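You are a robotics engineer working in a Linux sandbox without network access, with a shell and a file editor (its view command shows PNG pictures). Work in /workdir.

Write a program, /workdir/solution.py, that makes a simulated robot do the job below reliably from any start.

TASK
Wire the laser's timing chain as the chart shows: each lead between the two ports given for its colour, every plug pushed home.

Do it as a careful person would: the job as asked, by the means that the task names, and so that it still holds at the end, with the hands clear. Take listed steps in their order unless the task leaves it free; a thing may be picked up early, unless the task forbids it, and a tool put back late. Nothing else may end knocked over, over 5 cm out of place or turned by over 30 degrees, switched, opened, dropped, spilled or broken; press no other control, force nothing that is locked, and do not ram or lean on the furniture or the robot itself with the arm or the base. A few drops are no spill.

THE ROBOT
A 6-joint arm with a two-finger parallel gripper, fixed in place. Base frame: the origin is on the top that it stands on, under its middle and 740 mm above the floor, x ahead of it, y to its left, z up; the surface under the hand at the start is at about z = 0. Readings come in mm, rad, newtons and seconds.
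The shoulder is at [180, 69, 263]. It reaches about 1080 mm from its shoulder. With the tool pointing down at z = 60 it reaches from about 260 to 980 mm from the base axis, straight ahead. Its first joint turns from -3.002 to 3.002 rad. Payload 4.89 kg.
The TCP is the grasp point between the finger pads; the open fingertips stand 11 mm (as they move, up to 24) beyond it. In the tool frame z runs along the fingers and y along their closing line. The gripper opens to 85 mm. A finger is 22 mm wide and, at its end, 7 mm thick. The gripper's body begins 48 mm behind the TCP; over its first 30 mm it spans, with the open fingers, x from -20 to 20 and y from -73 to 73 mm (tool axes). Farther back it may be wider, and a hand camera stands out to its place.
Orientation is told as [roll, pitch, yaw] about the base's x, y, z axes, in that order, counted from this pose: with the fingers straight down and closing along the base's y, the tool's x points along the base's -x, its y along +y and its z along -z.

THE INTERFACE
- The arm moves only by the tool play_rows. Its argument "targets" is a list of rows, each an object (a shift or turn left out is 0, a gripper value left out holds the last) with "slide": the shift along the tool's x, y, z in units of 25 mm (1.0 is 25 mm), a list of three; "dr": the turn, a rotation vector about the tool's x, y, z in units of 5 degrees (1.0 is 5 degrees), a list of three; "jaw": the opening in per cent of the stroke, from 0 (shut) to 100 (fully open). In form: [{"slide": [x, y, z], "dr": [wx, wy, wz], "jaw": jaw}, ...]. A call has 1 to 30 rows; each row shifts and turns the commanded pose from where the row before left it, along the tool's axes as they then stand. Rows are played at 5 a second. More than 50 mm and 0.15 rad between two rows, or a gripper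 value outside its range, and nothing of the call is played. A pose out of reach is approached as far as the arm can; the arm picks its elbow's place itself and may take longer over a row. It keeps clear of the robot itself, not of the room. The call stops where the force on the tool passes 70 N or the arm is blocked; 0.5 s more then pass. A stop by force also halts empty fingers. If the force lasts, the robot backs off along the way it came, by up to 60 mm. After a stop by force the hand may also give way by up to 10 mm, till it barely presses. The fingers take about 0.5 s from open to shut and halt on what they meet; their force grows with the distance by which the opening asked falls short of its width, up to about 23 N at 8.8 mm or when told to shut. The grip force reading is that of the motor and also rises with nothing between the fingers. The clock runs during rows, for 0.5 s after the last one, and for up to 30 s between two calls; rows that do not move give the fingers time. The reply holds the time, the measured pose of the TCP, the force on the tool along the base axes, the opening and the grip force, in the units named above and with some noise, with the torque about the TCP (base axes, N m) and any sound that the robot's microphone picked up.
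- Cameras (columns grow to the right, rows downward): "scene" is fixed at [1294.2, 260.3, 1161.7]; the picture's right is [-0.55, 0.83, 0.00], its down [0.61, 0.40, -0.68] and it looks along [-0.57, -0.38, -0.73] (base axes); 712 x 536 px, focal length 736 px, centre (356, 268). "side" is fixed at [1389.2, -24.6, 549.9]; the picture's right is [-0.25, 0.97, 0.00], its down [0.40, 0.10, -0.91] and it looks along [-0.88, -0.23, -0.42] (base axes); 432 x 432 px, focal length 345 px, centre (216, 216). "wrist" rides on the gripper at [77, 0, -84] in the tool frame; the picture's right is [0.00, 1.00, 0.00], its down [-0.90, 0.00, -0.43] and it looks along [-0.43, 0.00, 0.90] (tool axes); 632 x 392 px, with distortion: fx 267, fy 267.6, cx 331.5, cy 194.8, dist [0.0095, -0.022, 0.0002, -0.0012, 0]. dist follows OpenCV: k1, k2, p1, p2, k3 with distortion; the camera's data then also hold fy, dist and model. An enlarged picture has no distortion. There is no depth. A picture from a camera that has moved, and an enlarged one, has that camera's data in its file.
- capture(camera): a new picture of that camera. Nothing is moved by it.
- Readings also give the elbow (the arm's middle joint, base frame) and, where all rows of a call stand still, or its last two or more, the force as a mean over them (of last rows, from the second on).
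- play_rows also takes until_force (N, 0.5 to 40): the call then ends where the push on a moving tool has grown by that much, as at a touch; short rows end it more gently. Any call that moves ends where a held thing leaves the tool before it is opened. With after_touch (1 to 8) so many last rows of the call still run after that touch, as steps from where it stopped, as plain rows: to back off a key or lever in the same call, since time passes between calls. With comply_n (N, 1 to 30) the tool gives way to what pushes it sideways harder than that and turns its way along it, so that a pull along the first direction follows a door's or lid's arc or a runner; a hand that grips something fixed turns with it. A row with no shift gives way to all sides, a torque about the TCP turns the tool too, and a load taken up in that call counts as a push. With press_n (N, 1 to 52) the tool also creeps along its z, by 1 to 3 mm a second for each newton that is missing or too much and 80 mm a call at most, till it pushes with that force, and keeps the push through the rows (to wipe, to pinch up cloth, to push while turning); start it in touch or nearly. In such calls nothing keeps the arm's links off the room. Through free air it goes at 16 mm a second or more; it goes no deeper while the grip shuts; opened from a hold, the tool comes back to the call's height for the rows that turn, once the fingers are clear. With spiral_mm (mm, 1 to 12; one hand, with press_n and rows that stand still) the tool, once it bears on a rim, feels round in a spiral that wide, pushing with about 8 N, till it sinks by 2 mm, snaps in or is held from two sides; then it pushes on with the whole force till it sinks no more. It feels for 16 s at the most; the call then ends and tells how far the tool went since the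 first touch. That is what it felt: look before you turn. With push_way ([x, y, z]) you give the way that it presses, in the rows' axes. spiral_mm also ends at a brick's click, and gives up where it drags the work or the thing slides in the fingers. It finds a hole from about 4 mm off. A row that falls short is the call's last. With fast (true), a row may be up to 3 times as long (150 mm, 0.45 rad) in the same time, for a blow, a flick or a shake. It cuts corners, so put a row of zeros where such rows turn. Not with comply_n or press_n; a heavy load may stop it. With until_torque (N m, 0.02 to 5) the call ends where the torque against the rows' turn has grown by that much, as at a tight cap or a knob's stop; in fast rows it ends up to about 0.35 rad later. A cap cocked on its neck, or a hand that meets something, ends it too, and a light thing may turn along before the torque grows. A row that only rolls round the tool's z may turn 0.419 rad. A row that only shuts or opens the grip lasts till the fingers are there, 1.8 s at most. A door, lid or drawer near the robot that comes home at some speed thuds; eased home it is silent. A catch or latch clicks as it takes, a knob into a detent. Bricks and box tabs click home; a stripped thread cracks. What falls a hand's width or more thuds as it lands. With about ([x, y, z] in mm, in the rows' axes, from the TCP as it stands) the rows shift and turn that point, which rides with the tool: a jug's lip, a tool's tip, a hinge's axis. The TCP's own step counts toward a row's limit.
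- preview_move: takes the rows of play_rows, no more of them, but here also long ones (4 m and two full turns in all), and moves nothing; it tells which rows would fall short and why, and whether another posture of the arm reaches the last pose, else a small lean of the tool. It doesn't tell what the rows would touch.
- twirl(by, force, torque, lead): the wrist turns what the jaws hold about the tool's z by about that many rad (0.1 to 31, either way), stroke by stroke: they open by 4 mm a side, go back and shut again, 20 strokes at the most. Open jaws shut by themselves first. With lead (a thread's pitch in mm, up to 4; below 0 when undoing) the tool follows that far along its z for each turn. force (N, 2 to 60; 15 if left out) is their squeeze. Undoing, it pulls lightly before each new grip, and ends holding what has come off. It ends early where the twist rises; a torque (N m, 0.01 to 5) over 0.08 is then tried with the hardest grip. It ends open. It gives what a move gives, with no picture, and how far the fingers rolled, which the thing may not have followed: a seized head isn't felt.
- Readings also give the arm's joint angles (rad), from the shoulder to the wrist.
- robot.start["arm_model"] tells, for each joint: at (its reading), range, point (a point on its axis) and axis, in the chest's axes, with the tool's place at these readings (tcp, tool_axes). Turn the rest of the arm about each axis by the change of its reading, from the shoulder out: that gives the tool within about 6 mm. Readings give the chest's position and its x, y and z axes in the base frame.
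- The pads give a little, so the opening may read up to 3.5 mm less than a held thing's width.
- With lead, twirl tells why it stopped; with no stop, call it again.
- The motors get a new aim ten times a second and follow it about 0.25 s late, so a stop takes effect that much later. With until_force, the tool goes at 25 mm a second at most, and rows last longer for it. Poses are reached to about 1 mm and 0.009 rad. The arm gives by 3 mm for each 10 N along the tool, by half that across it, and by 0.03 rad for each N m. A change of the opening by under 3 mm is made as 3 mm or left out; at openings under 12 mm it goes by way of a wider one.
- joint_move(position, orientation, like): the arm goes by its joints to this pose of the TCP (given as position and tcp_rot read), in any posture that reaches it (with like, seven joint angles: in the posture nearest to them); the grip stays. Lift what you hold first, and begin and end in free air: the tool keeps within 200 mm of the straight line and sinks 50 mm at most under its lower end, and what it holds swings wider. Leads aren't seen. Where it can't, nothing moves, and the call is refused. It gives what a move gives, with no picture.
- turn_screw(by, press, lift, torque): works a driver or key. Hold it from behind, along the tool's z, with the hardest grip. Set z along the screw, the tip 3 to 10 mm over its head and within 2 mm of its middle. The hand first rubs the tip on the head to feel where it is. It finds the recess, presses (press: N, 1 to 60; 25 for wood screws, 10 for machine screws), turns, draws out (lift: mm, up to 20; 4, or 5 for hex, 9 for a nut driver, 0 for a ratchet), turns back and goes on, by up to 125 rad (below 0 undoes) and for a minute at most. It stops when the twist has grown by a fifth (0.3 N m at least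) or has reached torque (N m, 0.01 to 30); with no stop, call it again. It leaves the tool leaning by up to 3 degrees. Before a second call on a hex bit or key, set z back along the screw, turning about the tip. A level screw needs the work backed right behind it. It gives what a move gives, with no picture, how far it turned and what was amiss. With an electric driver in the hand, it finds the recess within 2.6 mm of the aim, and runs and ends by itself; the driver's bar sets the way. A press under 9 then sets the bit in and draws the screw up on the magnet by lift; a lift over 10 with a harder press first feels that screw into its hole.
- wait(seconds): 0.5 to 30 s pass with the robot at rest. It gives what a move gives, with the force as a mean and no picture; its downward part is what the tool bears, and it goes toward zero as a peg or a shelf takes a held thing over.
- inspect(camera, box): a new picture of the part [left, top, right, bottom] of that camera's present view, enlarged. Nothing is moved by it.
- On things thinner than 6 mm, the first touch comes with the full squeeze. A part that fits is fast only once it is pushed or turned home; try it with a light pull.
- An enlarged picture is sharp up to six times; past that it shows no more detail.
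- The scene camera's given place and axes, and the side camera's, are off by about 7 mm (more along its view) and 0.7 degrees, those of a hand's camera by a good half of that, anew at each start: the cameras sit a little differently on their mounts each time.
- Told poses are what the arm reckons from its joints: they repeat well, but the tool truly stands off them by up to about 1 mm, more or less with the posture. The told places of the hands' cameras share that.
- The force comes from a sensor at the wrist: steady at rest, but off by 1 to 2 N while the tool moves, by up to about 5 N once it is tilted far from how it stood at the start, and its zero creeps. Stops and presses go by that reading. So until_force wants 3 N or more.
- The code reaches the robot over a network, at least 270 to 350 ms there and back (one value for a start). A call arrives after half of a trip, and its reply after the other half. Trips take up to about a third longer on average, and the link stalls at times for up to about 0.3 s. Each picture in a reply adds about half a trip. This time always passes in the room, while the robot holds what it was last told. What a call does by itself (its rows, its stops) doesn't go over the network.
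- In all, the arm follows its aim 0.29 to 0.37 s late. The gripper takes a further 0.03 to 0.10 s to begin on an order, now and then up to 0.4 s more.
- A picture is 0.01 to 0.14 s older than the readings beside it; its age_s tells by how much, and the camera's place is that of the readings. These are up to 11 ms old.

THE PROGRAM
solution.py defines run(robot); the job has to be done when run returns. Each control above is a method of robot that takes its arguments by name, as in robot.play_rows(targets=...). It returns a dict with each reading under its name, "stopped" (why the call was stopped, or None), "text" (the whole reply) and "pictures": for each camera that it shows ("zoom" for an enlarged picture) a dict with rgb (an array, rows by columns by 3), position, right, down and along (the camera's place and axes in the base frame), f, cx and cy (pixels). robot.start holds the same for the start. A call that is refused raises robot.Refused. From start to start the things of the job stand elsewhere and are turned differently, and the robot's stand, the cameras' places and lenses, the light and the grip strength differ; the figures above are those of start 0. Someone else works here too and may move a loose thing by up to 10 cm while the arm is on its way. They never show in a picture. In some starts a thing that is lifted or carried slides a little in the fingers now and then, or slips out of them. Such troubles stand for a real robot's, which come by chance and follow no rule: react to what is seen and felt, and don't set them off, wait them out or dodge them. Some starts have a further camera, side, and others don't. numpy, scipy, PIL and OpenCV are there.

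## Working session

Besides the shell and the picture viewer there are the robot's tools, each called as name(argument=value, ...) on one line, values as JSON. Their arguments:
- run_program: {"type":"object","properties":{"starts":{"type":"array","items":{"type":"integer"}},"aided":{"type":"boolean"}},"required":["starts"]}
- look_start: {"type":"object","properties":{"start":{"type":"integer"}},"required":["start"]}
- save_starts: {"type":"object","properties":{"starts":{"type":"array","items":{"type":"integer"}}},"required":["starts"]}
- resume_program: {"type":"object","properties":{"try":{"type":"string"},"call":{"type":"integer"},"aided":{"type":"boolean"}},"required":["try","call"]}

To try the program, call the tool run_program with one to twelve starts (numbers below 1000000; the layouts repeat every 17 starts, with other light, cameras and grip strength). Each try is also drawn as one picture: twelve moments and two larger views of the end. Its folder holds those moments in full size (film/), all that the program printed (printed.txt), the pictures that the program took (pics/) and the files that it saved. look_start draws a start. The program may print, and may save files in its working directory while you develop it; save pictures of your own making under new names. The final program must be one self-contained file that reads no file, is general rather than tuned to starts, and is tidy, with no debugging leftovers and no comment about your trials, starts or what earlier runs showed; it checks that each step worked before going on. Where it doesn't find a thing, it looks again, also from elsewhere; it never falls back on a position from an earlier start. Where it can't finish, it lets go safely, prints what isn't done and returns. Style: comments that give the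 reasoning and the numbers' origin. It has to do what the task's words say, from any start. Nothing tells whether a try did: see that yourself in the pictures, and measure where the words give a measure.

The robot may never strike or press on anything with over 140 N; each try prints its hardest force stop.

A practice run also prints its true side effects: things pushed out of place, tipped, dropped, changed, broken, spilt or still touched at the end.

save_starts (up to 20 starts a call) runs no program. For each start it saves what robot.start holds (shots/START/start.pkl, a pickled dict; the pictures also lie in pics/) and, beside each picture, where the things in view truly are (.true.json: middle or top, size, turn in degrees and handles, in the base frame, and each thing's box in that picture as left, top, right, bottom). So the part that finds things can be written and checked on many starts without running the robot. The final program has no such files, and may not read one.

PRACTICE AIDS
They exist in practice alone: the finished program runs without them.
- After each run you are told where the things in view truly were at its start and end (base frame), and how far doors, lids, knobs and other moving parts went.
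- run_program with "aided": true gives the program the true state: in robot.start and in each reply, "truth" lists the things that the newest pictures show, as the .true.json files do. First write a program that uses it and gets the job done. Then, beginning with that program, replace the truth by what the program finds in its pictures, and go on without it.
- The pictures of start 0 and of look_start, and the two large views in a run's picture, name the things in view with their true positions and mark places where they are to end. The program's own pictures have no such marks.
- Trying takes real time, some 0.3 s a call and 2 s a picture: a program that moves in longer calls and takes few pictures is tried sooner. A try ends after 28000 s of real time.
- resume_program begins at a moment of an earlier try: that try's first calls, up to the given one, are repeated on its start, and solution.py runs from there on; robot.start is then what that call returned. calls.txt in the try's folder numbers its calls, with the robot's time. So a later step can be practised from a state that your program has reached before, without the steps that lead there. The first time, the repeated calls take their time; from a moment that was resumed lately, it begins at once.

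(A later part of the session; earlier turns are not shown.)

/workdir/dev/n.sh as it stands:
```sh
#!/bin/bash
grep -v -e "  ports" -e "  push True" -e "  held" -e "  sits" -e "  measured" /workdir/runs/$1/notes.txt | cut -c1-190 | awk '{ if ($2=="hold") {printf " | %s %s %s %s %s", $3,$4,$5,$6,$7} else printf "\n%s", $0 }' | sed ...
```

```bash
cd /workdir/dev; rm -rf ../runs/02[67]_start*/pics; for r in 027_start174 027_start181 027_start180 027_start176 027_start173 027_start185; do echo "#### $r"; ./n.sh $r | grep -v "| 20, 38, 5.5) -*[07] 0$" | grep -v "costs\|real \|twelve\|^$"; done; grep -h "push False" ../runs/027*/notes.txt | cut -c1-200
```

```text
#### 027_start174
[101] == blue D [-201.   92.] 114 0.98 
[105]   laying [-203.   92.   25.] to [-244.  157.   27.] 18 skew 0 r 6.5 set()
[116] == blue D [-218.  131.] 114 0.98  | 8, 44, 2.4) 14 17
[171] == blue TRIG [-200.  177.] -147 0.95 {'green'} | 16, 50, 5.5) -7 0
[238] == red LAMP [-34. 143.] -105 0.9 {'green'}
[240]   laying [  7. 132.  25.] to [114. 213.  27.] -40 skew 0 r 2.0 {'green'}
[245] !! red lead to LAMP: the lead is caught
[285] == yellow B [87. 45.] -120 0.91 {'red', 'orange'}
[285] !! yellow lead to B: neither the plug nor its cable can be reached
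[289] == white E [-185.  297.] 72 0.85  | 12, 39, 2.4) 0 -17
[414] == yellow B [87. 45.] -120 0.9 {'red'}
[414] !! yellow lead to B: neither the plug nor its cable can be reached
[418] == yellow Q-SWITCH [120.  96.] -132 0.97 {'orange'}
[418]   laying [170.  54.  27.] to [265. 138.  29.] -40 skew 0 r 2.0 {'orange'}
[455] == yellow B [81. 49.] -120 0.9 {'orange'}
[455]   laying [78. 54. 30.] to [160. 147.  32.] -28 skew -25 r 6.5 {'orange'}
[461] !! yellow lead to B: the lead is caught
[467] == yellow B [ 72. 100.] -135 0.91 
[467]   laying [98. 75. 27.] to [131. 143.  29.] -40 skew 0 r 2.0 set()
[524]   push False -5.6/0 -5.7/5 -6.0/9 -7.5/9 -8.9/10 -9.0/13 -9.1/17 -9.1/24 -9.2/28 -9.2/32 [-5. 32.  6.]
#### 027_start181
[37] == red A [-68.  70.] -105 0.99  | 12, 39, 2.4) 0 9
[122] == blue TRIG [-185.   16.] 60 0.98 
[122]   laying [-254.   76.   25.] to [-88. 158.  27.] 75 skew 0 r 2.0 set()
[131] == blue TRIG [-63.  81.] -3 0.79 
[131]   laying [-112.  175.   25.] to [-106.  249.   27.] 40 skew 0 r 2.0 set()
[136] !! blue lead to TRIG: the lead is caught
[145] == blue TRIG [-42.  29.] -6 0.77 
[145]   laying [-116.  150.   25.] to [-110.  231.   27.] 55 skew 0 r 2.0 set()
[241] == white E [-89. 259.] 27 0.72  | 20, 44, 5.5) 0 0
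[247] !! white lead to E: the fingers came down on something
[253] == orange MONITOR [-187.  174.] 69 0.97 
[253]   laying [-227.  190.   25.] to [-264.  136.   27.] -18 skew 0 r 2.0 set()
[257] !! orange lead to MONITOR: the lead is caught
[261] == orange MONITOR [-187.  172.] 66 0.97 {'blue'}
[262]   laying [-226.  190.   25.] to [-264.  137.   27.] -18 skew 0 r 2.0 {'blue'}
[299] == orange CH 1 [-163.  225.] 63 0.96  | 14, 38, 5.5) 0 0
[360] == yellow B [205.  52.] -114 0.88 {'orange', 'red'}
[361]   laying [341.  49.  25.] to [308. 143.  27.] -55 skew 0 r 2.0 {'orange', 'red'}
[376] == yellow B [272.  33.] -9 0.8 {'orange', 'red'}
[376]   laying [290. 135.  25.] to [204. 240.  27.] -55 skew 0 r 2.0 {'orange', 'red'}
[420] == white E [-98. 289.] 33 0.74  | 20, 50, 5.5) -7 0
[426] !! white lead to E: the fingers came down on something
[430] == white E [-81. 275.] 36 0.73 
[430]   laying [-115.  315.   25.] to [-77. 402.  27.] 28 skew 0 r 2.0 set()
#### 027_start180
[35] == yellow B [47. 42.] -69 0.91  | 12, 44, 2.4) 0 17
[62] == yellow Q-SWITCH [31. 79.] -63 0.96  | 27, 38, 5.5) 0 0
[89] == blue D [-195.   63.] 120 0.97  | 8, 39, 2.4) 0 -9
[175] == orange CH 1 [-338.   19.] 72 0.96 
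[175]   laying [-429.   81.   25.] to [-324.  148.   27.] 55 skew 0 r 2.0 set()
[179] !! orange lead to CH 1: the lead is caught
[183] == orange CH 1 [-336.   19.] 69 0.96 
[183]   laying [-428.   81.   25.] to [-329.  157.   27.] 55 skew 0 r 2.0 set()
[187] !! orange lead to CH 1: the lead is caught
[191] == orange CH 1 [-336.   19.] 69 0.95 
[191]   laying [-428.   81.   25.] to [-336.  168.   27.] 55 skew 0 r 2.0 set()
[203] == orange CH 1 [-250.   57.] 54 0.9  | 20, 50, 5.5) 0 0
[215] !! orange lead to CH 1: the lead is caught
[221] == orange CH 1 [-124.   87.] 51 0.97 
[221]   laying [-157.  113.   27.] to [-101.  195.   29.] 28 skew 0 r 2.0 set()
[256] == red A [109.  74.] -90 0.99 {'yellow'} | 8, 38, 5.5) -7 0
[410] == white CH 2 [-190.  339.] 117 0.87 {'orange'} | 14, 38, 5.5) 7 0
#### 027_start176
[93] == blue D [-204.   65.] 105 0.98  | 12, 39, 2.4) 0 -9
[122] == blue TRIG [-159.  165.] 90 1.0 
[122]   laying [-276.  121.   25.] to [-241.  124.   27.] -18 skew 0 r 2.0 set()
[138] !! blue lead to TRIG: the fingers shut to 18.4 mm
[142] == blue TRIG [-120.  180.] 105 0.97 
[142]   laying [-190.  157.   25.] to [-295.  161.   27.] 40 skew 0 r 2.0 set()
[219] !! orange lead to CH 1: the plug has slid out of line in the fingers
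[224] == orange CH 1 [-191.   81.] -3 0.87 
[224]   laying [-189.  124.   25.] to [-124.  192.   27.] 28 skew 0 r 2.0 set()
[400] == green GATE [-103.  382.] -111 0.98  | 16, 38, 5.5) 7 0
#### 027_start173
[90] == blue D [-116.   78.] 126 0.99  | 12, 39, 2.4) 0 -9
[205] == green C [127. 247.] -123 0.98 {'red'} | 12, 39, 2.4) 0 -17
[300] == orange CH 1 [-123.  240.] 69 0.92 {'white'}
[300]   laying [-163.  256.   25.] to [-178.  352.   27.] 28 skew 0 r 2.0 {'white'}
[308] == orange CH 1 [-134.  359.] 96 0.97 {'white'} | 16, 38, 5.5) 0 0
[345] == white E [-211.  314.] 126 0.81 {'orange'} | 14, 38, 5.5) 0 0
[353] !! white lead to E: the fingers came down on something
[358] == white E [-211.  314.] 126 0.86 {'orange'}
[359]   laying [-246.  289.   25.] to [-217.  231.   27.] -18 skew 0 r 2.0 {'orange'}
#### 027_start185
[63] == yellow Q-SWITCH [  8. 115.] -78 0.98  | 12, 39, 2.4) 0 0
[127] !! red lead to LAMP: the fingers came down on something
[131] == red LAMP [-66. 148.] -99 0.96 {'orange', 'yellow'}
[131]   laying [-23. 142.  25.] to [ 9. 87. 27.] 18 skew 0 r 2.0 {'orange', 'yellow'}
[194] == blue TRIG [-123.  171.] 81 0.98  | 12, 44, 2.4) 0 0
[333] == green C [104. 286.] -87 0.8 
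[333]   laying [167. 289.  25.] to [266. 164.  27.] 55 skew 0 r 2.0 set()
[341] == green C [226. 114.] -33 0.96  | 27, 32, 5.5) -14 0
[524]   push False -5.6/0 -5.7/5 -6.0/9 -7.5/9 -8.9/10 -9.0/13 -9.1/17 -9.1/24 -9.2/28 -9.2/32 [-5. 32.  6.]
[263]   push False -4.3/0 -4.3/4 -4.2/9 -4.3/13 -8.3/10 -8.7/12 -8.7/16 -8.8/20 -8.8/27 -8.8/30 [-5. 30.  7.]
```

```bash
cd /workdir/dev; wc -l parts/*; cat build.sh; ls /workdir/runs | tail -20; df -h /workdir | tail -1
```

```text
  107 parts/10_head.py
   76 parts/20_view.py
  216 parts/30_ports.py
  366 parts/40_arm.py
  294 parts/50_plugs.py
   71 parts/60_survey.py
  650 parts/70_job.py
 1780 total
#!/bin/bash
# usage: build.sh [experiment.py|final]
cd /workdir/dev
if [ "$1" = final ]; then cat parts/*.py > ../solution.py; else cat parts/*.py $1 harness.py > ../solution.py; fi
cat parts/*.py > sol.py
python3 -m py_compile ../solution.py && wc -l ../solution.py
024_start6
024_start7
024_start8
024_start9
025_start10
025_start11
025_start12
025_start13
025_start14
025_start15
025_start16
026_start7
027_start172
027_start173
027_start174
027_start176
027_start178
027_start180
027_start181
027_start185
/dev/vda        252G  2.7G   79G   4% /
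```

```bash
cd /workdir/dev; cat parts/10_head.py parts/20_view.py parts/30_ports.py
```

```text
"""Wire the laser's timing chain.

Lengths are in mm, angles in rad and forces in N, in the robot's base frame unless said otherwise.
"""
import itertools
import math
from dataclasses import dataclass, replace
from functools import cache, cached_property

import cv2
import numpy as np
from scipy.optimize import least_squares
from scipy.spatial.transform import Rotation

deg = math.radians
UP = np.array([0.0, 0.0, 1.0])

# The chart: each lead's colour and its two ports.
CHART = {
    "red": ("A", "LAMP"),
    "yellow": ("B", "Q-SWITCH"),
    "green": ("C", "GATE"),
    "blue": ("D", "TRIG"),
    "white": ("E", "CH 2"),
    "orange": ("MONITOR", "CH 1"),
}

# The instruments, measured on rectified pictures of their panels. In an instrument's own frame u runs along
# the panel (to the left as one faces it) from its middle, n out of the panel, and z up from the bench.
# name: (middle in the row's frame, width, height, ports' u, knobs' u and z)
INSTRUMENTS = {
    "laser driver": (250.0, 210.0, 128.0, {"LAMP": 30.0, "Q-SWITCH": -30.0}, [(-75.0, 100.0)]),
    "delay generator": (0.0, 250.0, 104.0, {"A": 90.0, "B": 45.0, "C": 0.0, "D": -45.0, "E": -90.0}, [(-100.0, 83.0)]),
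    "gate unit": (-205.0, 130.0, 104.0, {"GATE": 30.0, "MONITOR": -30.0}, []),
    "oscilloscope": (-395.0, 220.0, 144.0, {"CH 1": 60.0, "CH 2": 5.0, "TRIG": -50.0},
                     [(u, z) for u in (-55.0, -83.0) for z in (87.0, 113.0)]),
}
INSTRUMENT_DEPTH = 200.0
KNOB_RADIUS, KNOB_LENGTH = 7.0, 10.0
PORT_HEIGHT, HOLE_RADIUS, RING_RADIUS = 40.0, 3.25, 7.45

# A plug, measured on enlarged pictures, from its tip backward: pin, metal collar, coloured barrel, boot.
PIN_END, COLLAR_END, BARREL_END, BOOT_END = 9.0, 17.0, 41.0, 52.0
PIN_RADIUS, PLUG_RADIUS, BOOT_RADII, CABLE_RADIUS = 2.5, 6.5, (4.4, 3.2), 2.0

STROKE = 85.0
FINGER_END = 24.0  # the nearly shut fingertips stand this far beyond the TCP
FINGER_HALF_WIDTH, FINGER_THICKNESS = 11.0, 6.5
OPEN = 19.0  # the opening for taking a plug: 3 mm of play a side, and little room needed beside it


def unit(v):
    return v / np.linalg.norm(v, axis=-1, keepdims=True)


def level(heading):
    """The level direction with this heading."""
    return np.array([math.cos(heading), math.sin(heading), 0.0])


def wrap(angle):
    return (angle + math.pi) % math.tau - math.pi


def dot(a, b):
    return np.einsum("...i,...i", a, b)


def from_box(points, middle, half):
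    """Each point's distance from a box (below 0 inside)."""
    x, y, z = np.moveaxis(np.abs(points - middle) - half, -1, 0)
    deepest = np.maximum(np.maximum(x, y), z)
    return np.where(deepest < 0, deepest, np.sqrt(np.maximum(x, 0) ** 2 + np.maximum(y, 0) ** 2 + np.maximum(z, 0) ** 2))


def from_line(points, start, end):
    """Each point's distance from the line between two points."""
    points, line = points - start, np.subtract(end, start)
    return np.linalg.norm(points - np.clip(dot(points, line) / dot(line, line), 0, 1)[..., None] * line, axis=-1)


@dataclass
class Frame:
    """A place and turn on the bench, with local coordinates (u, n, z)."""
    x: float
    y: float
    turn: float

    @property
    def axes(self):
        return np.array([level(self.turn), level(self.turn + math.pi / 2), UP])

    def to_base(self, local):
        return np.asarray(local, float) @ self.axes + [self.x, self.y, 0.0]

    def to_local(self, points):
        return (np.asarray(points, float) - [self.x, self.y, 0.0]) @ self.axes.T

    def shifted(self, u):
        return Frame(*self.to_base([u, 0.0, 0.0])[:2], self.turn)

    @property
    def inward(self):
        """The heading that points into a panel of this frame."""
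        return self.turn - math.pi / 2


# ----------------------------------------------------------------------------------------------- pictures

class View:
    """A picture with its camera. `error` corrects the told camera: a turn and a shift in its own axes."""

    def __init__(self, picture, error=np.zeros(6)):
        self.rgb = picture["rgb"]
        left, _, right = np.linalg.svd([picture["right"], picture["down"], picture["along"]])
        self.told_axes, self.told_place = left @ right, np.array(picture["position"], float)
        self.focal = np.array([picture["f"], picture.get("fy", picture["f"])], float)
        self.centre = np.array([picture["cx"], picture["cy"]], float)
        self.dist = picture.get("dist")
        self.correct(error)

    def correct(self, error):
        self.axes = Rotation.from_rotvec(error[:3]).as_matrix() @ self.told_axes
        self.place = self.told_place + error[3:] @ self.told_axes

    def _distort(self, xy):
        if self.dist is None:
            return xy
        k1, k2, p1, p2, k3 = self.dist
        x, y = xy[..., 0], xy[..., 1]
        r2 = np.minimum(x * x + y * y, 2.6)  # the polynomial folds back beyond the picture's corners
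        gain = 1 + r2 * (k1 + r2 * (k2 + r2 * k3))
        return np.stack([x * gain + 2 * p1 * x * y + p2 * (r2 + 2 * x * x),
                         y * gain + p1 * (r2 + 2 * y * y) + 2 * p2 * x * y], -1)

    def project(self, points):
        local = (np.asarray(points, float) - self.place) @ self.axes.T
        return self._distort(local[..., :2] / np.maximum(local[..., 2:], 1e-3)) * self.focal + self.centre

    def ray(self, pixels):
        xy = seen = (np.asarray(pixels, float) - self.centre) / self.focal
        for _ in range(0 if self.dist is None else 20):
            xy = xy + seen - self._distort(xy)
        return unit(np.concatenate([xy, np.ones_like(xy[..., :1])], -1) @ self.axes)

    def at_height(self, pixels, z):
        """Where the rays through these pixels meet the level z."""
        ray = self.ray(pixels)
        return self.place + ray * (z - self.place[2]) / ray[..., 2:]

    def scale(self, point):
        """Pixels per mm at this point."""
        return self.focal[0] / max((point - self.place) @ self.axes[2], 1.0)

    def shows(self, pixels, margin=0):
        height, width = self.rgb.shape[:2]
        return ((pixels >= margin) & (pixels <= np.array([width, height]) - 1 - margin)).all(-1)


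def sample(image, pixels):
    """The image's values at pixels of any array shape, interpolated."""
    flat = np.clip(pixels, -10, 5000).astype(np.float32).reshape(-1, 2)
    count = len(flat)
    flat = np.resize(flat, (-(-count // 1024), 1024, 2))  # remap takes maps of limited side length only
    values = cv2.remap(image, flat, None, cv2.INTER_LINEAR, borderMode=cv2.BORDER_REPLICATE)
    return values.reshape(-1, *image.shape[2:])[:count].reshape(pixels.shape[:-1] + image.shape[2:])


def blur(image, sigma):
    return cv2.GaussianBlur(image.astype(np.float32), (0, 0), sigma)


def peaks(score, least, radius):
    """(row, column) of the local maxima of at least that score, the best first."""
    top = cv2.dilate(score, np.ones((2 * radius + 1,) * 2, np.uint8))
    found = np.argwhere((score >= top) & (score >= least))
    return found[np.argsort(-score[tuple(found.T)])]


def grid(*axes):
    return np.stack(np.meshgrid(*axes, indexing="ij"), -1).reshape(-1, len(axes))


# ---------------------------------------------------------------------------------- instruments and ports

# The row of instruments as coarse patches of colour: (u's, n's, z's, RGB) in the frame of the delay generator.
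ROW_PATCHES = [
    (range(190, 330, 45), [-40, -100], [128], (90, 90, 95)),      # laser driver: top, front
    (range(190, 330, 45), [10], [60], (38, 40, 45)),
    (range(-105, 106, 35), [-15, -50], [104], (215, 215, 205)),   # delay generator: top, front
    (range(-105, 106, 35), [0], [25, 60], (165, 165, 152)),
    (range(-255, -150, 25), [-15, -50], [104], (120, 155, 130)),  # gate unit: top, front
    (range(-255, -150, 25), [0], [25, 60], (70, 100, 82)),
    (range(-480, -300, 35), [-15, -50], [144], (150, 160, 178)),  # oscilloscope: top, front, screen
    (range(-480, -300, 35), [0], [25], (135, 142, 155)),
    (range(-410, -300, 35), [0], [104], (30, 33, 38)),
    (range(-450, 130, 50), [40, 150], [0], (110, 115, 120)),      # the bench before them
]


def tones(rgb):
    """Lightness, greenness and warmth in logarithms: exposure and colour cast only add constants to them."""
    red, green, blue = np.moveaxis(np.log(np.asarray(rgb, np.float32) + 8), -1, 0)
    return np.stack([(red + green + blue) / 3, green - (red + blue) / 2, red - blue], -1)


def guess_row(view):
    """The row's frame, to a few cm, from a fixed camera's picture, and how well it matches (1 at best)."""
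    points = np.concatenate([grid(u, n, z) for u, n, z, _ in ROW_PATCHES]).astype(float)
    wanted = tones([rgb for u, n, z, rgb in ROW_PATCHES for _ in grid(u, n, z)])
    wanted = unit((wanted - wanted.mean(0)).T).T
    image = tones(blur(view.rgb, 1.5))

    def match(frames):
        x, y, cos, sin = frames[:, :1], frames[:, 1:2], np.cos(frames[:, 2:]), np.sin(frames[:, 2:])
        u, n, z = points.T
        seen = sample(image, view.project(np.stack([x + cos * u - sin * n, y + sin * u + cos * n, 0 * x + z], -1)))
        seen -= seen.mean(1, keepdims=True)
        return ((seen * wanted).sum(1) / (np.linalg.norm(seen, axis=1) + 1e-3)).mean(1)

    # Try the gate unit's green top at each of the greenest places within the arm's reach, in every turn.
    places = grid(np.arange(-700, 1100, 20.0), np.arange(-1100, 1100, 20.0), [INSTRUMENTS["gate unit"][2]])
    pixels = view.project(places)
    green = np.where(view.shows(pixels), sample(blur(image[..., 1], 6.0), pixels), -1)
    places = places[np.argsort(-green)[:300]]
    tried = [np.column_stack([places[:, :2] - Frame(0, 0, turn).to_base([-205, -30, 0])[:2], np.full(300, turn)])
             for turn in np.radians(np.arange(-180, 180, 5))]
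    best = np.concatenate(tried)[np.concatenate([match(frames) for frames in tried]).argmax()]
    near = best + grid(np.arange(-30, 31, 5), np.arange(-30, 31, 5), np.radians(np.arange(-6, 7, 1.5)))
    score = match(near)
    return Frame(*near[np.argsort(-score)[:20]].mean(0)), score.max()


def find_rings(view, frame, u_range, z_range):
    """Pixels of what looks like a port on this part of a panel's plane, the best first, with their scores."""
    step = 0.5
    us, zs = np.arange(u_range[0] - 7, u_range[1] + 7.1, step), np.arange(z_range[0] - 7, z_range[1] + 7.1, step)
    pixels = view.project(frame.to_base(grid(us, [0.0], zs))).reshape(len(us), len(zs), 2)
    light = sample(np.log(blur(view.rgb.mean(2), 0.7) + 10), pixels)
    radius = np.hypot(*np.mgrid[-14:15, -14:15]) * step
    inside = (radius <= 6.6).astype(np.float32)  # what lies outside the ring differs from panel to panel
    wanted = blur(radius > HOLE_RADIUS, 1.5)
    wanted = (wanted - (wanted * inside).sum() / inside.sum()) * inside
    mean, square = (cv2.filter2D(v, -1, inside / inside.sum()) for v in (light, light * light))
    # The constant keeps faint mottling from scoring like a hole.
    spread = np.sqrt(np.maximum(square - mean * mean, 0) + 0.05 ** 2)
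    score = cv2.filter2D(light, -1, wanted / np.linalg.norm(wanted)) / (spread * math.sqrt(inside.sum()))
    score[~view.shows(pixels, 2)] = 0
    score, pixels = score[14:-14, 14:-14], pixels[14:-14, 14:-14]
    return [(pixels[i, j], score[i, j]) for i, j in peaks(score, 0.7, 8)]


def centre_ring(view, frame, pixel):
    """The exact pixel of a port's middle, from the edges of its hole and ring; None if they don't fit."""
    ray, normal = view.ray(pixel), frame.axes[1]
    middle = view.place - ray * frame.to_local(view.place)[1] / (ray @ normal)
    light = np.log(blur(view.rgb.mean(2), max(0.6, 0.15 * view.scale(middle))) + 10)
    angles = np.linspace(0, math.tau, 48, endpoint=False)
    spokes = np.outer(np.cos(angles), frame.axes[0]) + np.outer(np.sin(angles), UP)
    for reach in (1.5, 0.8):
        offsets = np.linspace(-reach, reach, 41)
        rows, misses = [], []
        for index, (radius, sign) in enumerate([(HOLE_RADIUS, 1), (RING_RADIUS, -1)]):
            profile = sample(light, view.project(middle + spokes[:, None] * (radius + offsets)[:, None]))
            slope = sign * np.gradient(profile, offsets, axis=1)
            best = slope.argmax(1)
            clear = (best > 0) & (best < 40) & (slope.max(1) > 0.08)
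            # Unknowns: the middle's shift, and each edge's radius, which blur changes a little.
            rows.append(np.column_stack([np.cos(angles), np.sin(angles), np.tile(np.eye(2)[index], (48, 1))])[clear])
            misses.append(offsets[best][clear])
        rows, misses = np.concatenate(rows), np.concatenate(misses)
        if len(rows) < 36:
            return None
        fit = least_squares(lambda x: np.append(rows @ x - misses, x[2:]), np.zeros(4), loss="cauchy", f_scale=0.15)
        middle = middle + fit.x[0] * frame.axes[0] + fit.x[1] * UP
    return view.project(middle) if (np.abs(fit.fun[:-2]) < 0.3).sum() >= 36 else None


class Bench:
    """The instruments: where their ports are, and what room they leave to the arm."""

    def __init__(self, row):
        self.frames = {name: row.shifted(spec[0]) for name, spec in INSTRUMENTS.items()}
        self.owner = {port: name for name, spec in INSTRUMENTS.items() for port in spec[3]}
        self.port_height = PORT_HEIGHT
        self.filled = set()  # the ports that have their plugs

    @property
    def row(self):
        return self.frames["delay generator"]

    def panel(self, port):
        return self.frames[self.owner[port]]

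    def port(self, port):
        return self.panel(port).to_base([INSTRUMENTS[self.owner[port]][3][port], 0.0, self.port_height])

    def see_port(self, view, port, within):
        """The pixel of that port, sought so many mm around where it should be, or None."""
        panel = self.panel(port)
        u, _, z = panel.to_local(self.port(port))
        for pixel, _ in find_rings(view, panel, (u - within, u + within), (z - within, z + within))[:2]:
            pixel = centre_ring(view, panel, pixel)
            if pixel is not None:
                return pixel
        return None

    def fit_row(self, view):
        """Shift and turn the row so that its pattern of ports lies on the rings in a wide picture."""
        rings = find_rings(view, self.row, (-520, 200), (-20, 100))[:60]
        if len(rings) < 5:
            return False
        spots = view.at_height(np.array([pixel for pixel, _ in rings]), PORT_HEIGHT)
        us = np.array([middle + u for name, (middle, _, _, ports, _) in INSTRUMENTS.items()
                       for u in ports.values() if name != "laser driver"])
        best, best_score = None, 4.0  # five ports at least: fewer could be shifted along the row by a port
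        for (a, b), (ua, ub) in itertools.product(itertools.permutations(spots, 2), itertools.combinations(us, 2)):
            if not 80 < ua - ub < 280 or abs(math.dist(a, b) / (ua - ub) - 1) > 0.04:
                continue
            turn = math.atan2(a[1] - b[1], a[0] - b[0])
            frame = Frame(*((a + b) / 2 - level(turn) * (ua + ub) / 2)[:2], turn)
            if abs(wrap(turn - self.row.turn)) > deg(15) or math.hypot(frame.x - self.row.x, frame.y - self.row.y) > 110:
                continue
            miss = np.linalg.norm(frame.to_base(grid(us, [0], [PORT_HEIGHT]))[:, None] - spots, axis=2).min(1)
            score = np.maximum(1 - (miss / 8) ** 2, 0).sum()
            if score > best_score:
                best, best_score = frame, score
        if best is not None:
            self.frames = Bench(best).frames
        return best is not None

    def fit_instrument(self, view, name):
        """Place an instrument, which may stand out of line, by its pattern of ports in a wide picture."""
        frame, us = self.frames[name], list(INSTRUMENTS[name][3].values())
        rings = find_rings(view, frame, (-170, 170), (-50, 100))[:30]
        spots = np.array([view.at_height(pixel, self.port_height) for pixel, _ in rings])
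        scores = np.array([score for _, score in rings])
        best, best_score = None, 0.7 * (len(us) - 0.5)  # all of its ports have to be there
        for a, b in itertools.permutations(spots, 2):
            turn = math.atan2(a[1] - b[1], a[0] - b[0])
            found = Frame(*((a + b) / 2 - level(turn) * (us[0] + us[-1]) / 2)[:2], turn)
            u, n, _ = frame.to_local([found.x, found.y, 0])
            if abs(math.dist(a, b) / (us[0] - us[-1]) - 1) > 0.05 or abs(wrap(turn - frame.turn)) > deg(35) \
                    or abs(u) > 110 or abs(n) > 110:
                continue
            miss = np.linalg.norm(found.to_base(grid(us, [0], [self.port_height]))[:, None] - spots, axis=2)
            # Among equally good patterns, take the one nearest to the instrument's place in the row.
            score = (scores * (miss < 4)).max(1).sum() - math.hypot(u, n) / 1000
            if score > best_score:
                best, best_score = found, score
        if best is not None:
            self.frames[name] = best
        return best is not None

    def adjust(self, sightings):
        """Fit the instruments' frames and the hand camera's error to (view, port, pixel) sightings.

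        Returns that error and each sighting's miss in mm.
        """
        views = list({id(view): view for view, _, _ in sightings}.values())
        # Each instrument is counted from the row's frame, so one that isn't seen yet moves with the row.
        others = [name for name in self.frames if self.frames[name] is not self.row]
        start = np.concatenate([np.zeros(6), [PORT_HEIGHT, self.row.x, self.row.y, self.row.turn]] + [
            [*self.row.to_local([f.x, f.y, 0])[:2], f.turn - self.row.turn] for f in map(self.frames.get, others)])
        # The camera's error is told as about 0.4 degrees and 4 mm, and more along its view.
        spread = np.concatenate([[deg(0.4)] * 3, [4.0, 4.0, 10.0], [0.5, 20.0, 20.0, deg(5)]] + [[15.0, 15.0, deg(5)]] * 3)

        def misses(x):
            for view in views:
                view.correct(x[:6])
            self.port_height, row = x[6], Frame(*x[7:10])
            self.frames["delay generator"] = row
            for name, (u, n, turn) in zip(others, x[10:].reshape(-1, 3)):
                self.frames[name] = Frame(*row.to_base([u, n, 0])[:2], row.turn + turn)
            ports = {port: self.port(port) for port in self.owner}
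            return np.array([(view.project(ports[port]) - pixel) / view.scale(ports[port])
                             for view, port, pixel in sightings])

        fit = least_squares(lambda x: np.append(misses(x).ravel() / 0.3, (x - start) / spread), start,
                            x_scale=spread, loss="soft_l1", f_scale=2.0)
        return fit.x[:6], np.linalg.norm(misses(fit.x), axis=1)

    def distance(self, points, enough=200.0):
        """Each point's distance from the instruments, their knobs and plugs, and the chart, or `enough` if more."""
        shape, points = np.shape(points)[:-1], np.reshape(points, (-1, 3))
        # The chart's lower edge is 85 mm behind the panels and 165 mm up; it leans back by over 30 degrees.
        _, n, z = self.row.to_local(points).T
        least = np.minimum(np.maximum(n + 80, (n + 80) * math.cos(deg(30)) + (z - 165) * math.sin(deg(30))), enough)
        for name, (_, width, height, ports, knobs) in INSTRUMENTS.items():
            boxes = [([0, -INSTRUMENT_DEPTH / 2, 0], [width / 2, INSTRUMENT_DEPTH / 2, height])]
            boxes += [([u, 0, z], [KNOB_RADIUS, KNOB_LENGTH, KNOB_RADIUS]) for u, z in knobs]
            boxes += [([ports[port], 0, PORT_HEIGHT], [PLUG_RADIUS, BOOT_END - PIN_END, PLUG_RADIUS])
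                      for port in self.filled & ports.keys()]
            local = self.frames[name].to_local(points)
            near = (np.abs(local[:, 0]) < width / 2 + enough) & (local[:, 1] < BOOT_END + enough) & (z < height + enough)
            for box in boxes if near.any() else ():
                least[near] = np.minimum(least[near], from_box(local[near], *box))
        return least.reshape(shape)
```

```bash
cd /workdir/dev; cat parts/40_arm.py
```

```text
# ------------------------------------------------------------------------------------------------ the arm

TOOL_DOWN = np.diag([-1.0, 1.0, -1.0])
UPPER_ARM, FOREARM = 425.0, 392.0  # as the arm's model tells them, like the wrist's offsets in `Links`

# The robot stops its parts short of one another. The least distances that it allows between their centre lines were
# fitted to previews of moves, to about 3 mm: from the upper arm, the forearm, the column, the mast and the foot plate.
KEPT_APART = {
    "forearm": (None, None, 148, 80, 63),
    "first wrist": (None, None, 120, 100, 75),
    "second wrist": (144, None, None, 100, None),
    "hand": (120, 107, 110, 90, 57),
    "knuckles": (70, 69, 80, 60, 30),
    "camera": (70, 40, 80, 60, 31),
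    "fingers": (None, None, None, None, 12),
}
MAST = np.array([-98.0, -168.0, 0.0])
PLATE = ([0.0, -37.5, 78.0], [141.0, 167.5, 18.0])  # its middle and half its size
# Shifts and turns that are tried on a pose to get it clear of something; none is downward, where the leads lie.
NUDGES = np.random.default_rng(0).normal(size=(60, 6)) * [30, 30, 25, 0.25, 0.15, 0.1]
NUDGES[:, 2] = np.abs(NUDGES[:, 2])


@dataclass(frozen=True)
class Pose:
    """A pose of the TCP. The camera is at the hand's back, and `heading` is the level way to its front.

    `tilt` swings the fingers forward from straight down; `roll` then turns the hand about the heading.
    """
    place: np.ndarray
    heading: float
    tilt: float = 0.0
    roll: float = 0.0

    @staticmethod
    def of(place, axes):
        heading, roll, pitch = Rotation.from_matrix(axes @ TOOL_DOWN).as_euler("ZXY")
        return Pose(np.array(place, float), heading, -pitch, roll)

    @cached_property
    def axes(self):
        """The tool's axes as columns."""
        return tool_axes([self])[0]

    def to_base(self, tool_points):
        return self.place + np.asarray(tool_points) @ self.axes.T

    def to_tool(self, points):
        return (np.asarray(points) - self.place) @ self.axes

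    def moved(self, shift, heading=0.0, tilt=0.0, roll=0.0):
        return Pose(self.place + shift, self.heading + heading, self.tilt + tilt, self.roll + roll)

    def putting(self, tool_point, at):
        """The same attitude, placed so that this point of the tool comes to lie there."""
        return replace(self, place=at - self.axes @ tool_point)

    def turn_to(self, other):
        return math.hypot(other.heading - self.heading, other.tilt - self.tilt) + abs(other.roll - self.roll)

    def apart(self, other):
        """A distance between poses, in which a turn counts by how far it takes the camera."""
        return math.dist(self.place, other.place) + 100 * self.turn_to(other)

    def toward(self, other, share):
        return self.moved((other.place - self.place) * share, (other.heading - self.heading) * share,
                          (other.tilt - self.tilt) * share, (other.roll - self.roll) * share)


def tool_axes(poses):
    return Rotation.from_euler("ZXY", [(pose.heading, pose.roll, -pose.tilt) for pose in poses]).as_matrix() @ TOOL_DOWN


def steps_along(start, way, step, turn):
    """Poses along the way, at most so far and so much turned from one another."""
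    steps = []
    for a, b in zip([start] + way, way):
        count = max(1, math.ceil(math.dist(a.place, b.place) / step), math.ceil(a.turn_to(b) / turn))
        steps += [a.toward(b, (i + 1) / count) for i in range(count)]
    return steps


def rows_for(start, steps):
    return [{"slide": (a.to_tool(b.place) / 25).tolist(),
             "dr": (Rotation.from_matrix(a.axes.T @ b.axes).as_rotvec() / deg(5)).tolist()}
            for a, b in zip([start] + steps, steps)]


def box_points(xs, ys, zs):
    """Points about 6 mm apart on the surface of a box."""
    points = grid(*(np.linspace(a, b, 2 + int(abs(b - a) / 6)) for a, b in (xs, ys, zs)))
    return points[((points == points.min(0)) | (points == points.max(0))).any(1)]


@cache
def hand_points(opening):
    """The hand's outline in the tool frame, for openings up to 45 mm, measured on pictures from its sides."""
    y = opening / 2
    finger = np.concatenate([
        box_points((-11, 11), (y, y + FINGER_THICKNESS), (-13, FINGER_END)),  # pad
        box_points((-7, 7), (y + FINGER_THICKNESS, y + 13), (-13, 17)),       # its back
        box_points((-15, 15), (y, y + 18), (-38, -13)),                       # lower knuckle
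        box_points((-20, 20), (0, y + 14), (-88, -38)),                       # inner link
        box_points((-14, 14), (y + 18, y + 35), (-45, -19)),                  # outer link, in two steps
        box_points((-14, 14), (y + 18, 62 + y / 3), (-80, -42)),
    ])
    angle, z = grid(np.linspace(0, math.tau, 32), np.linspace(-200, -100, 11)).T
    return np.concatenate([finger, finger * [1, -1, 1],
                           np.column_stack([40 * np.cos(angle), 40 * np.sin(angle), z]),  # body
                           box_points((-53.5, -32), (-18, 18), (-123, -83)),              # box at the front
                           box_points((64, 98), (-15, 15), (-118, -82))])                 # camera


class Links:
    """Where the arm's joints are, with the elbow up, in each of these poses."""

    def __init__(self, arm, poses):
        self.places, self.axes = np.array([pose.place for pose in poses]), tool_axes(poses)
        along, closing = self.axes[..., 2], self.axes[..., 1]
        self.wrist = self.places - along * arm.tool_length  # where the last two axes cross
        x, y, _ = (self.wrist - arm.pivot).T
        self.swing = np.arctan2(y, x) - np.arcsin(np.minimum(134 / np.maximum(np.hypot(x, y), 1), 1))
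        self.side = np.column_stack([-np.sin(self.swing), np.cos(self.swing), 0 * x])  # the shoulder's axis
        inward = unit(np.cross(self.side, along))
        zero = np.cross(along, inward)
        self.twist = np.arctan2(dot(np.cross(zero, closing), along), dot(zero, closing))  # the last joint's angle
        self.fifth = self.wrist + 100 * inward
        self.fourth = self.fifth - 127 * self.side
        self.shoulder = arm.pivot + 7 * self.side
        self.span = np.linalg.norm(self.fourth - self.shoulder, axis=1)
        lift = np.arccos(np.clip((UPPER_ARM ** 2 + self.span ** 2 - FOREARM ** 2) / (2 * UPPER_ARM * self.span), -1, 1))
        out = unit(self.fourth - self.shoulder)
        self.elbow = self.shoulder + UPPER_ARM * (np.cos(lift) * out.T + np.sin(lift) * np.cross(out, self.side).T).T

    def to_base(self, tool_points):
        """An array of poses by points by coordinates."""
        return self.places[:, None] + np.asarray(tool_points, float) @ self.axes.transpose(0, 2, 1)


def between(start, end, count):
    return np.linspace(start, end, count, axis=1)


class Arm:
    """Moves the arm by poses, and takes the hand camera's pictures."""

    def __init__(self, robot):
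        self.robot = robot
        self.reading = robot.start
        model = robot.start["arm_model"]
        points, axes = np.array(model["point"]), np.array(model["axis"])
        self.pivot = points[0] + robot.start["chest position"]
        self.tool_length = math.dist(points[5] + axes[5] * ((points[6] - points[5]) @ axes[5]), model["tcp"])
        self.twist_limit = model["range"][6][1] - deg(2)
        self.wide = View(robot.start["pictures"]["wrist"])
        self.camera_place = self.now.to_tool(self.wide.told_place)
        self.camera_axes = self.wide.told_axes @ self.now.axes
        self.camera_error = np.zeros(6)
        self.bench = None
        self.held = None  # the plug between the fingers, in the tool frame

    @property
    def now(self):
        axes = Rotation.from_euler("xyz", self.reading["tcp_rot"]).as_matrix() @ TOOL_DOWN
        return self.unwound([Pose.of(self.reading["position"], axes)])[0]

    @property
    def force(self):
        return np.array(self.reading.get("mean force", self.reading["ft_force"]), float)

    @property
    def width(self):
        return self.reading["grip_width"]

    def unwound(self, poses):
        """The poses with their headings counted so that going evenly between them keeps the last joint in range."""
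        links = Links(self, poses)
        return [replace(pose, heading=heading + wrap(pose.heading - heading))
                for pose, heading in zip(poses, links.swing - links.twist)]

    # ---- what is in the way

    def clearance(self, poses, opening=OPEN, enough=20.0, load=None):
        """How far the hand, the wrist and a plug `load` stay from everything but loose leads, in each pose."""
        links, hand = Links(self, poses), hand_points(round(opening))
        if load is not None:
            hand = np.concatenate([hand, load.at(np.array([0.0, BOOT_END]))])
        points = links.to_base(hand)
        # The wrist's housings, as balls of 55 mm radius.
        balls = np.concatenate([between(links.wrist, links.fifth, 3), between(links.fifth, links.fourth - 13 * links.side, 3)], 1)
        return np.min([self.bench.distance(points, enough).min(1),
                       points[:, hand[:, 2] < -13, 2].min(1),  # only the pads may come near the bench top
                       np.minimum(self.bench.distance(balls, enough + 55), balls[..., 2]).min(1) - 55], 0)

    def leeway(self, poses):
        """How far the arm stays from where it would meet itself or a joint's end, in each pose."""
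        links = Links(self, poses)
        elbow, fourth = links.elbow - 21 * links.side, links.fourth - 21 * links.side
        parts = {"forearm": between(elbow, fourth, 12),
                 "first wrist": between(links.fourth - 10 * links.side, links.fifth - 5 * links.side, 5),
                 "second wrist": between(links.fifth + 0.09 * (links.wrist - links.fifth), links.wrist, 4),
                 "hand": links.to_base(grid([0], [0], np.linspace(-20, 137, 5) - self.tool_length)),
                 "knuckles": links.to_base(grid([0], [-46, 0, 46], [-46, -86])),
                 "camera": links.to_base([[77, 0, -100]]),
                 "fingers": links.to_base(grid([0], [-20, 20], [10]))}
        bodies = [(from_line, (links.shoulder + 130 * links.side)[:, None], (links.elbow + 130 * links.side)[:, None]),
                  (from_line, elbow[:, None], fourth[:, None]),
                  (from_line, self.pivot * [1, 1, 0], self.pivot - 12 * UP),
                  (from_line, MAST, MAST + 1500 * UP),
                  (from_box, *PLATE)]
        gaps = [distance(parts[name], *body).min(1) - least for name, leasts in KEPT_APART.items()
                for (distance, *body), least in zip(bodies, leasts) if least]
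        return np.min(gaps + [UPPER_ARM + FOREARM - 15 - links.span, 150 * (self.twist_limit - np.abs(links.twist))], 0)

    def is_clear(self, poses, clearance, leeway=0.0, opening=OPEN):
        return self.leeway(poses).min() >= leeway and self.clearance(poses, opening, clearance + 1).min() >= clearance

    def reaches(self, way):
        """Whether the arm can follow this way. Where that is a near thing, the robot is asked."""
        start, way = self.now, self.unwound(way)
        if self.leeway(steps_along(start, way, 15.0, 0.1)).min() > 12:
            return True
        for coarse in (1, 1.5, 2.5, 5, 10):  # a preview takes 30 rows at most
            steps = steps_along(start, way, 40 * coarse, 0.2 * coarse)
            if len(steps) <= 30:
                break
        try:
            return not self.robot.preview_move(targets=rows_for(start, steps)).get("would fall short")
        except self.robot.Refused:
            return False

    def route(self, start, goal, caution=5.0):
        """A way between two poses that keeps 12 mm off things and `caution` off the arm's limits; or None."""
        start, goal = self.unwound([start, goal])
        opening = min(max(self.width, OPEN), 45)

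        def room(poses):
            return np.minimum(self.clearance(poses, opening, load=self.held), self.leeway(poses) + 12 - caution)

        # Either end may be in a tight place; from there the margin has to grow by and by.
        ends = list(zip((start, goal), room([start, goal]) - 1.5))

        def spare(poses):
            return room(poses) - [min(12, *(at_end + 0.05 * pose.apart(end) for end, at_end in ends)) for pose in poses]

        def mend(a, b, depth):
            """Go straight, or else round the worst place of the straight way."""
            steps = steps_along(a, [b], 12.0, 0.08)
            spares = spare(steps)
            if spares.min() >= 0:
                return [b]
            for spread in (0.5, 1.2, 3)[:3 * depth]:
                trials = self.unwound([steps[spares.argmin()].moved(nudge[:3], *nudge[3:]) for nudge in spread * NUDGES])
                trials = list(itertools.compress(trials, spare(trials) >= 5 * spread))
                via = min(trials, key=lambda pose: a.apart(pose) + pose.apart(b), default=None)
                first = via and mend(a, via, depth - 1)
                second = first and mend(via, b, depth - 1)
                if second:
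                    return first + second
            return None

        return mend(start, goal, 3)

    def way_to(self, goal, via=(), then=()):
        """A way by the poses `via` to the goal, from where the arm can go on by `then`; or None."""
        via = list(via)
        for caution in (5.0, 12.0):
            way = self.route(via[-1] if via else self.now, goal, caution)
            if not way:
                break
            if self.reaches(via + way + list(then)):
                return via + way
        return None

    # ---- moving

    def _play(self, steps, jaw=None, **options):
        start = self.now
        while steps:
            part, steps = steps[:30], steps[30:]
            rows = rows_for(start, part)
            if jaw is not None:
                rows[0]["jaw"] = 100 * jaw / STROKE
            self.reading = self.robot.play_rows(targets=rows, **options)
            if self.reading["stopped"] or "short" in self.reading["text"]:
                return False
            start = part[-1]
        return True

    def move(self, way, step=45.0, **options):
        """Go through these poses, `step` mm a row; True if nothing stopped the arm."""
        # The arm lags by 0.3 s and would cut the corners, so it stands still for a row at each.
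        way = [pose for pose in self.unwound(way) for _ in range(2)][:-1]
        return self._play(steps_along(self.now, way, step, 0.14), **options)

    def feel_along(self, way, limit):
        """Go through these poses unless something holds the hand back by `limit`; True if it got to the end."""
        steps = steps_along(self.now, self.unwound(way), 20.0, 0.14)
        while True:
            start, width = self.now, self.width
            if self._play(steps, until_force=limit):
                return True
            # The sensor's zero wanders as the hand tilts. Such a stop doesn't come again at once, a real one does.
            now = self.now
            if not self.reading["stopped"] or start.apart(now) < 12 or self.width < width - 2:
                return False
            nearest = int(np.argmin([now.apart(pose) for pose in steps]))
            steps = steps_along(now, steps[min(nearest + 1, len(steps) - 1):], 25.0, 0.145)

    def grip(self, opening):
        self.reading = self.robot.play_rows(targets=[{"jaw": 100 * opening / STROKE}])

    def rest(self):
        """Stand still for a moment; the force then read is a mean."""
        self.reading = self.robot.wait(seconds=0.5)

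    def travel(self, goals, clearance=15.0, **how):
        """Go to the first of these poses that is clear and in reach; True if the arm got there."""
        for goal in goals:
            way = self.way_to(goal) if self.is_clear([goal], clearance, 3) else None
            if way:
                return self.move(way, **how)
        return False

    # ---- looking

    def viewpoint(self, target, heading, elevation, distance, drop=0.0):
        """The pose that looks at the target along this heading, so steeply down and from so far.

        The target then lies by `drop` off the picture's middle, away from the fingers.
        """
        steepness = math.atan2(self.camera_axes[2, 2], -self.camera_axes[2, 0])
        sight = level(heading) * math.cos(elevation) - UP * math.sin(elevation)
        return Pose(target, heading, steepness - elevation + drop).putting(self.camera_place, target - sight * distance)

    def viewpoints(self, target, heading, elevation, distance, drop=0.0):
        """That viewpoint, and then others less and less like it, for where it is out of reach."""
        changes = grid([0, -15, 15, -30, -45, -60], [0, 7, -7, -14], [0, 30, 70], [0, -10, 10])
        for aside, steeper, farther, lower in changes[np.argsort(np.abs(changes) @ [1 / 15, 1 / 7, 1 / 30, 1 / 10])]:
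            yield self.viewpoint(target, heading + deg(aside), elevation + deg(steeper), distance + farther, drop + deg(lower))

    def look(self, points=None):
        """A picture of the hand camera, enlarged to these points if any are given, with the TCP's pose as `pose`."""
        box = None
        if points is not None:
            now = self.now
            self.wide.told_axes, self.wide.told_place = self.camera_axes @ now.axes.T, now.to_base(self.camera_place)
            self.wide.correct(self.camera_error)
            pixels, size = self.wide.project(np.reshape(points, (-1, 3))), np.array(self.wide.rgb.shape[1::-1])
            pixels = np.clip(pixels, 0, size)
            # Keep the picture's own proportions; enlarging more than six times shows nothing more.
            half = size * min(max((np.ptp(pixels, axis=0) / size).max(), 1 / 6), 1) / 2
            middle = np.clip((pixels.min(0) + pixels.max(0)) / 2, half, size - half)
            if half[0] < 0.4 * size[0]:
                box = [round(v) for v in (*(middle - half), *(middle + half))]
        if box:
            picture = self.robot.inspect(camera="wrist", box=box)["pictures"]["zoom"]
        else:
            picture = self.robot.capture(camera="wrist")["pictures"]["wrist"]
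        view = View(picture, self.camera_error)
        axes = view.told_axes.T @ self.camera_axes
        view.pose = Pose.of(view.told_place - axes @ self.camera_place, axes)
        return view
```

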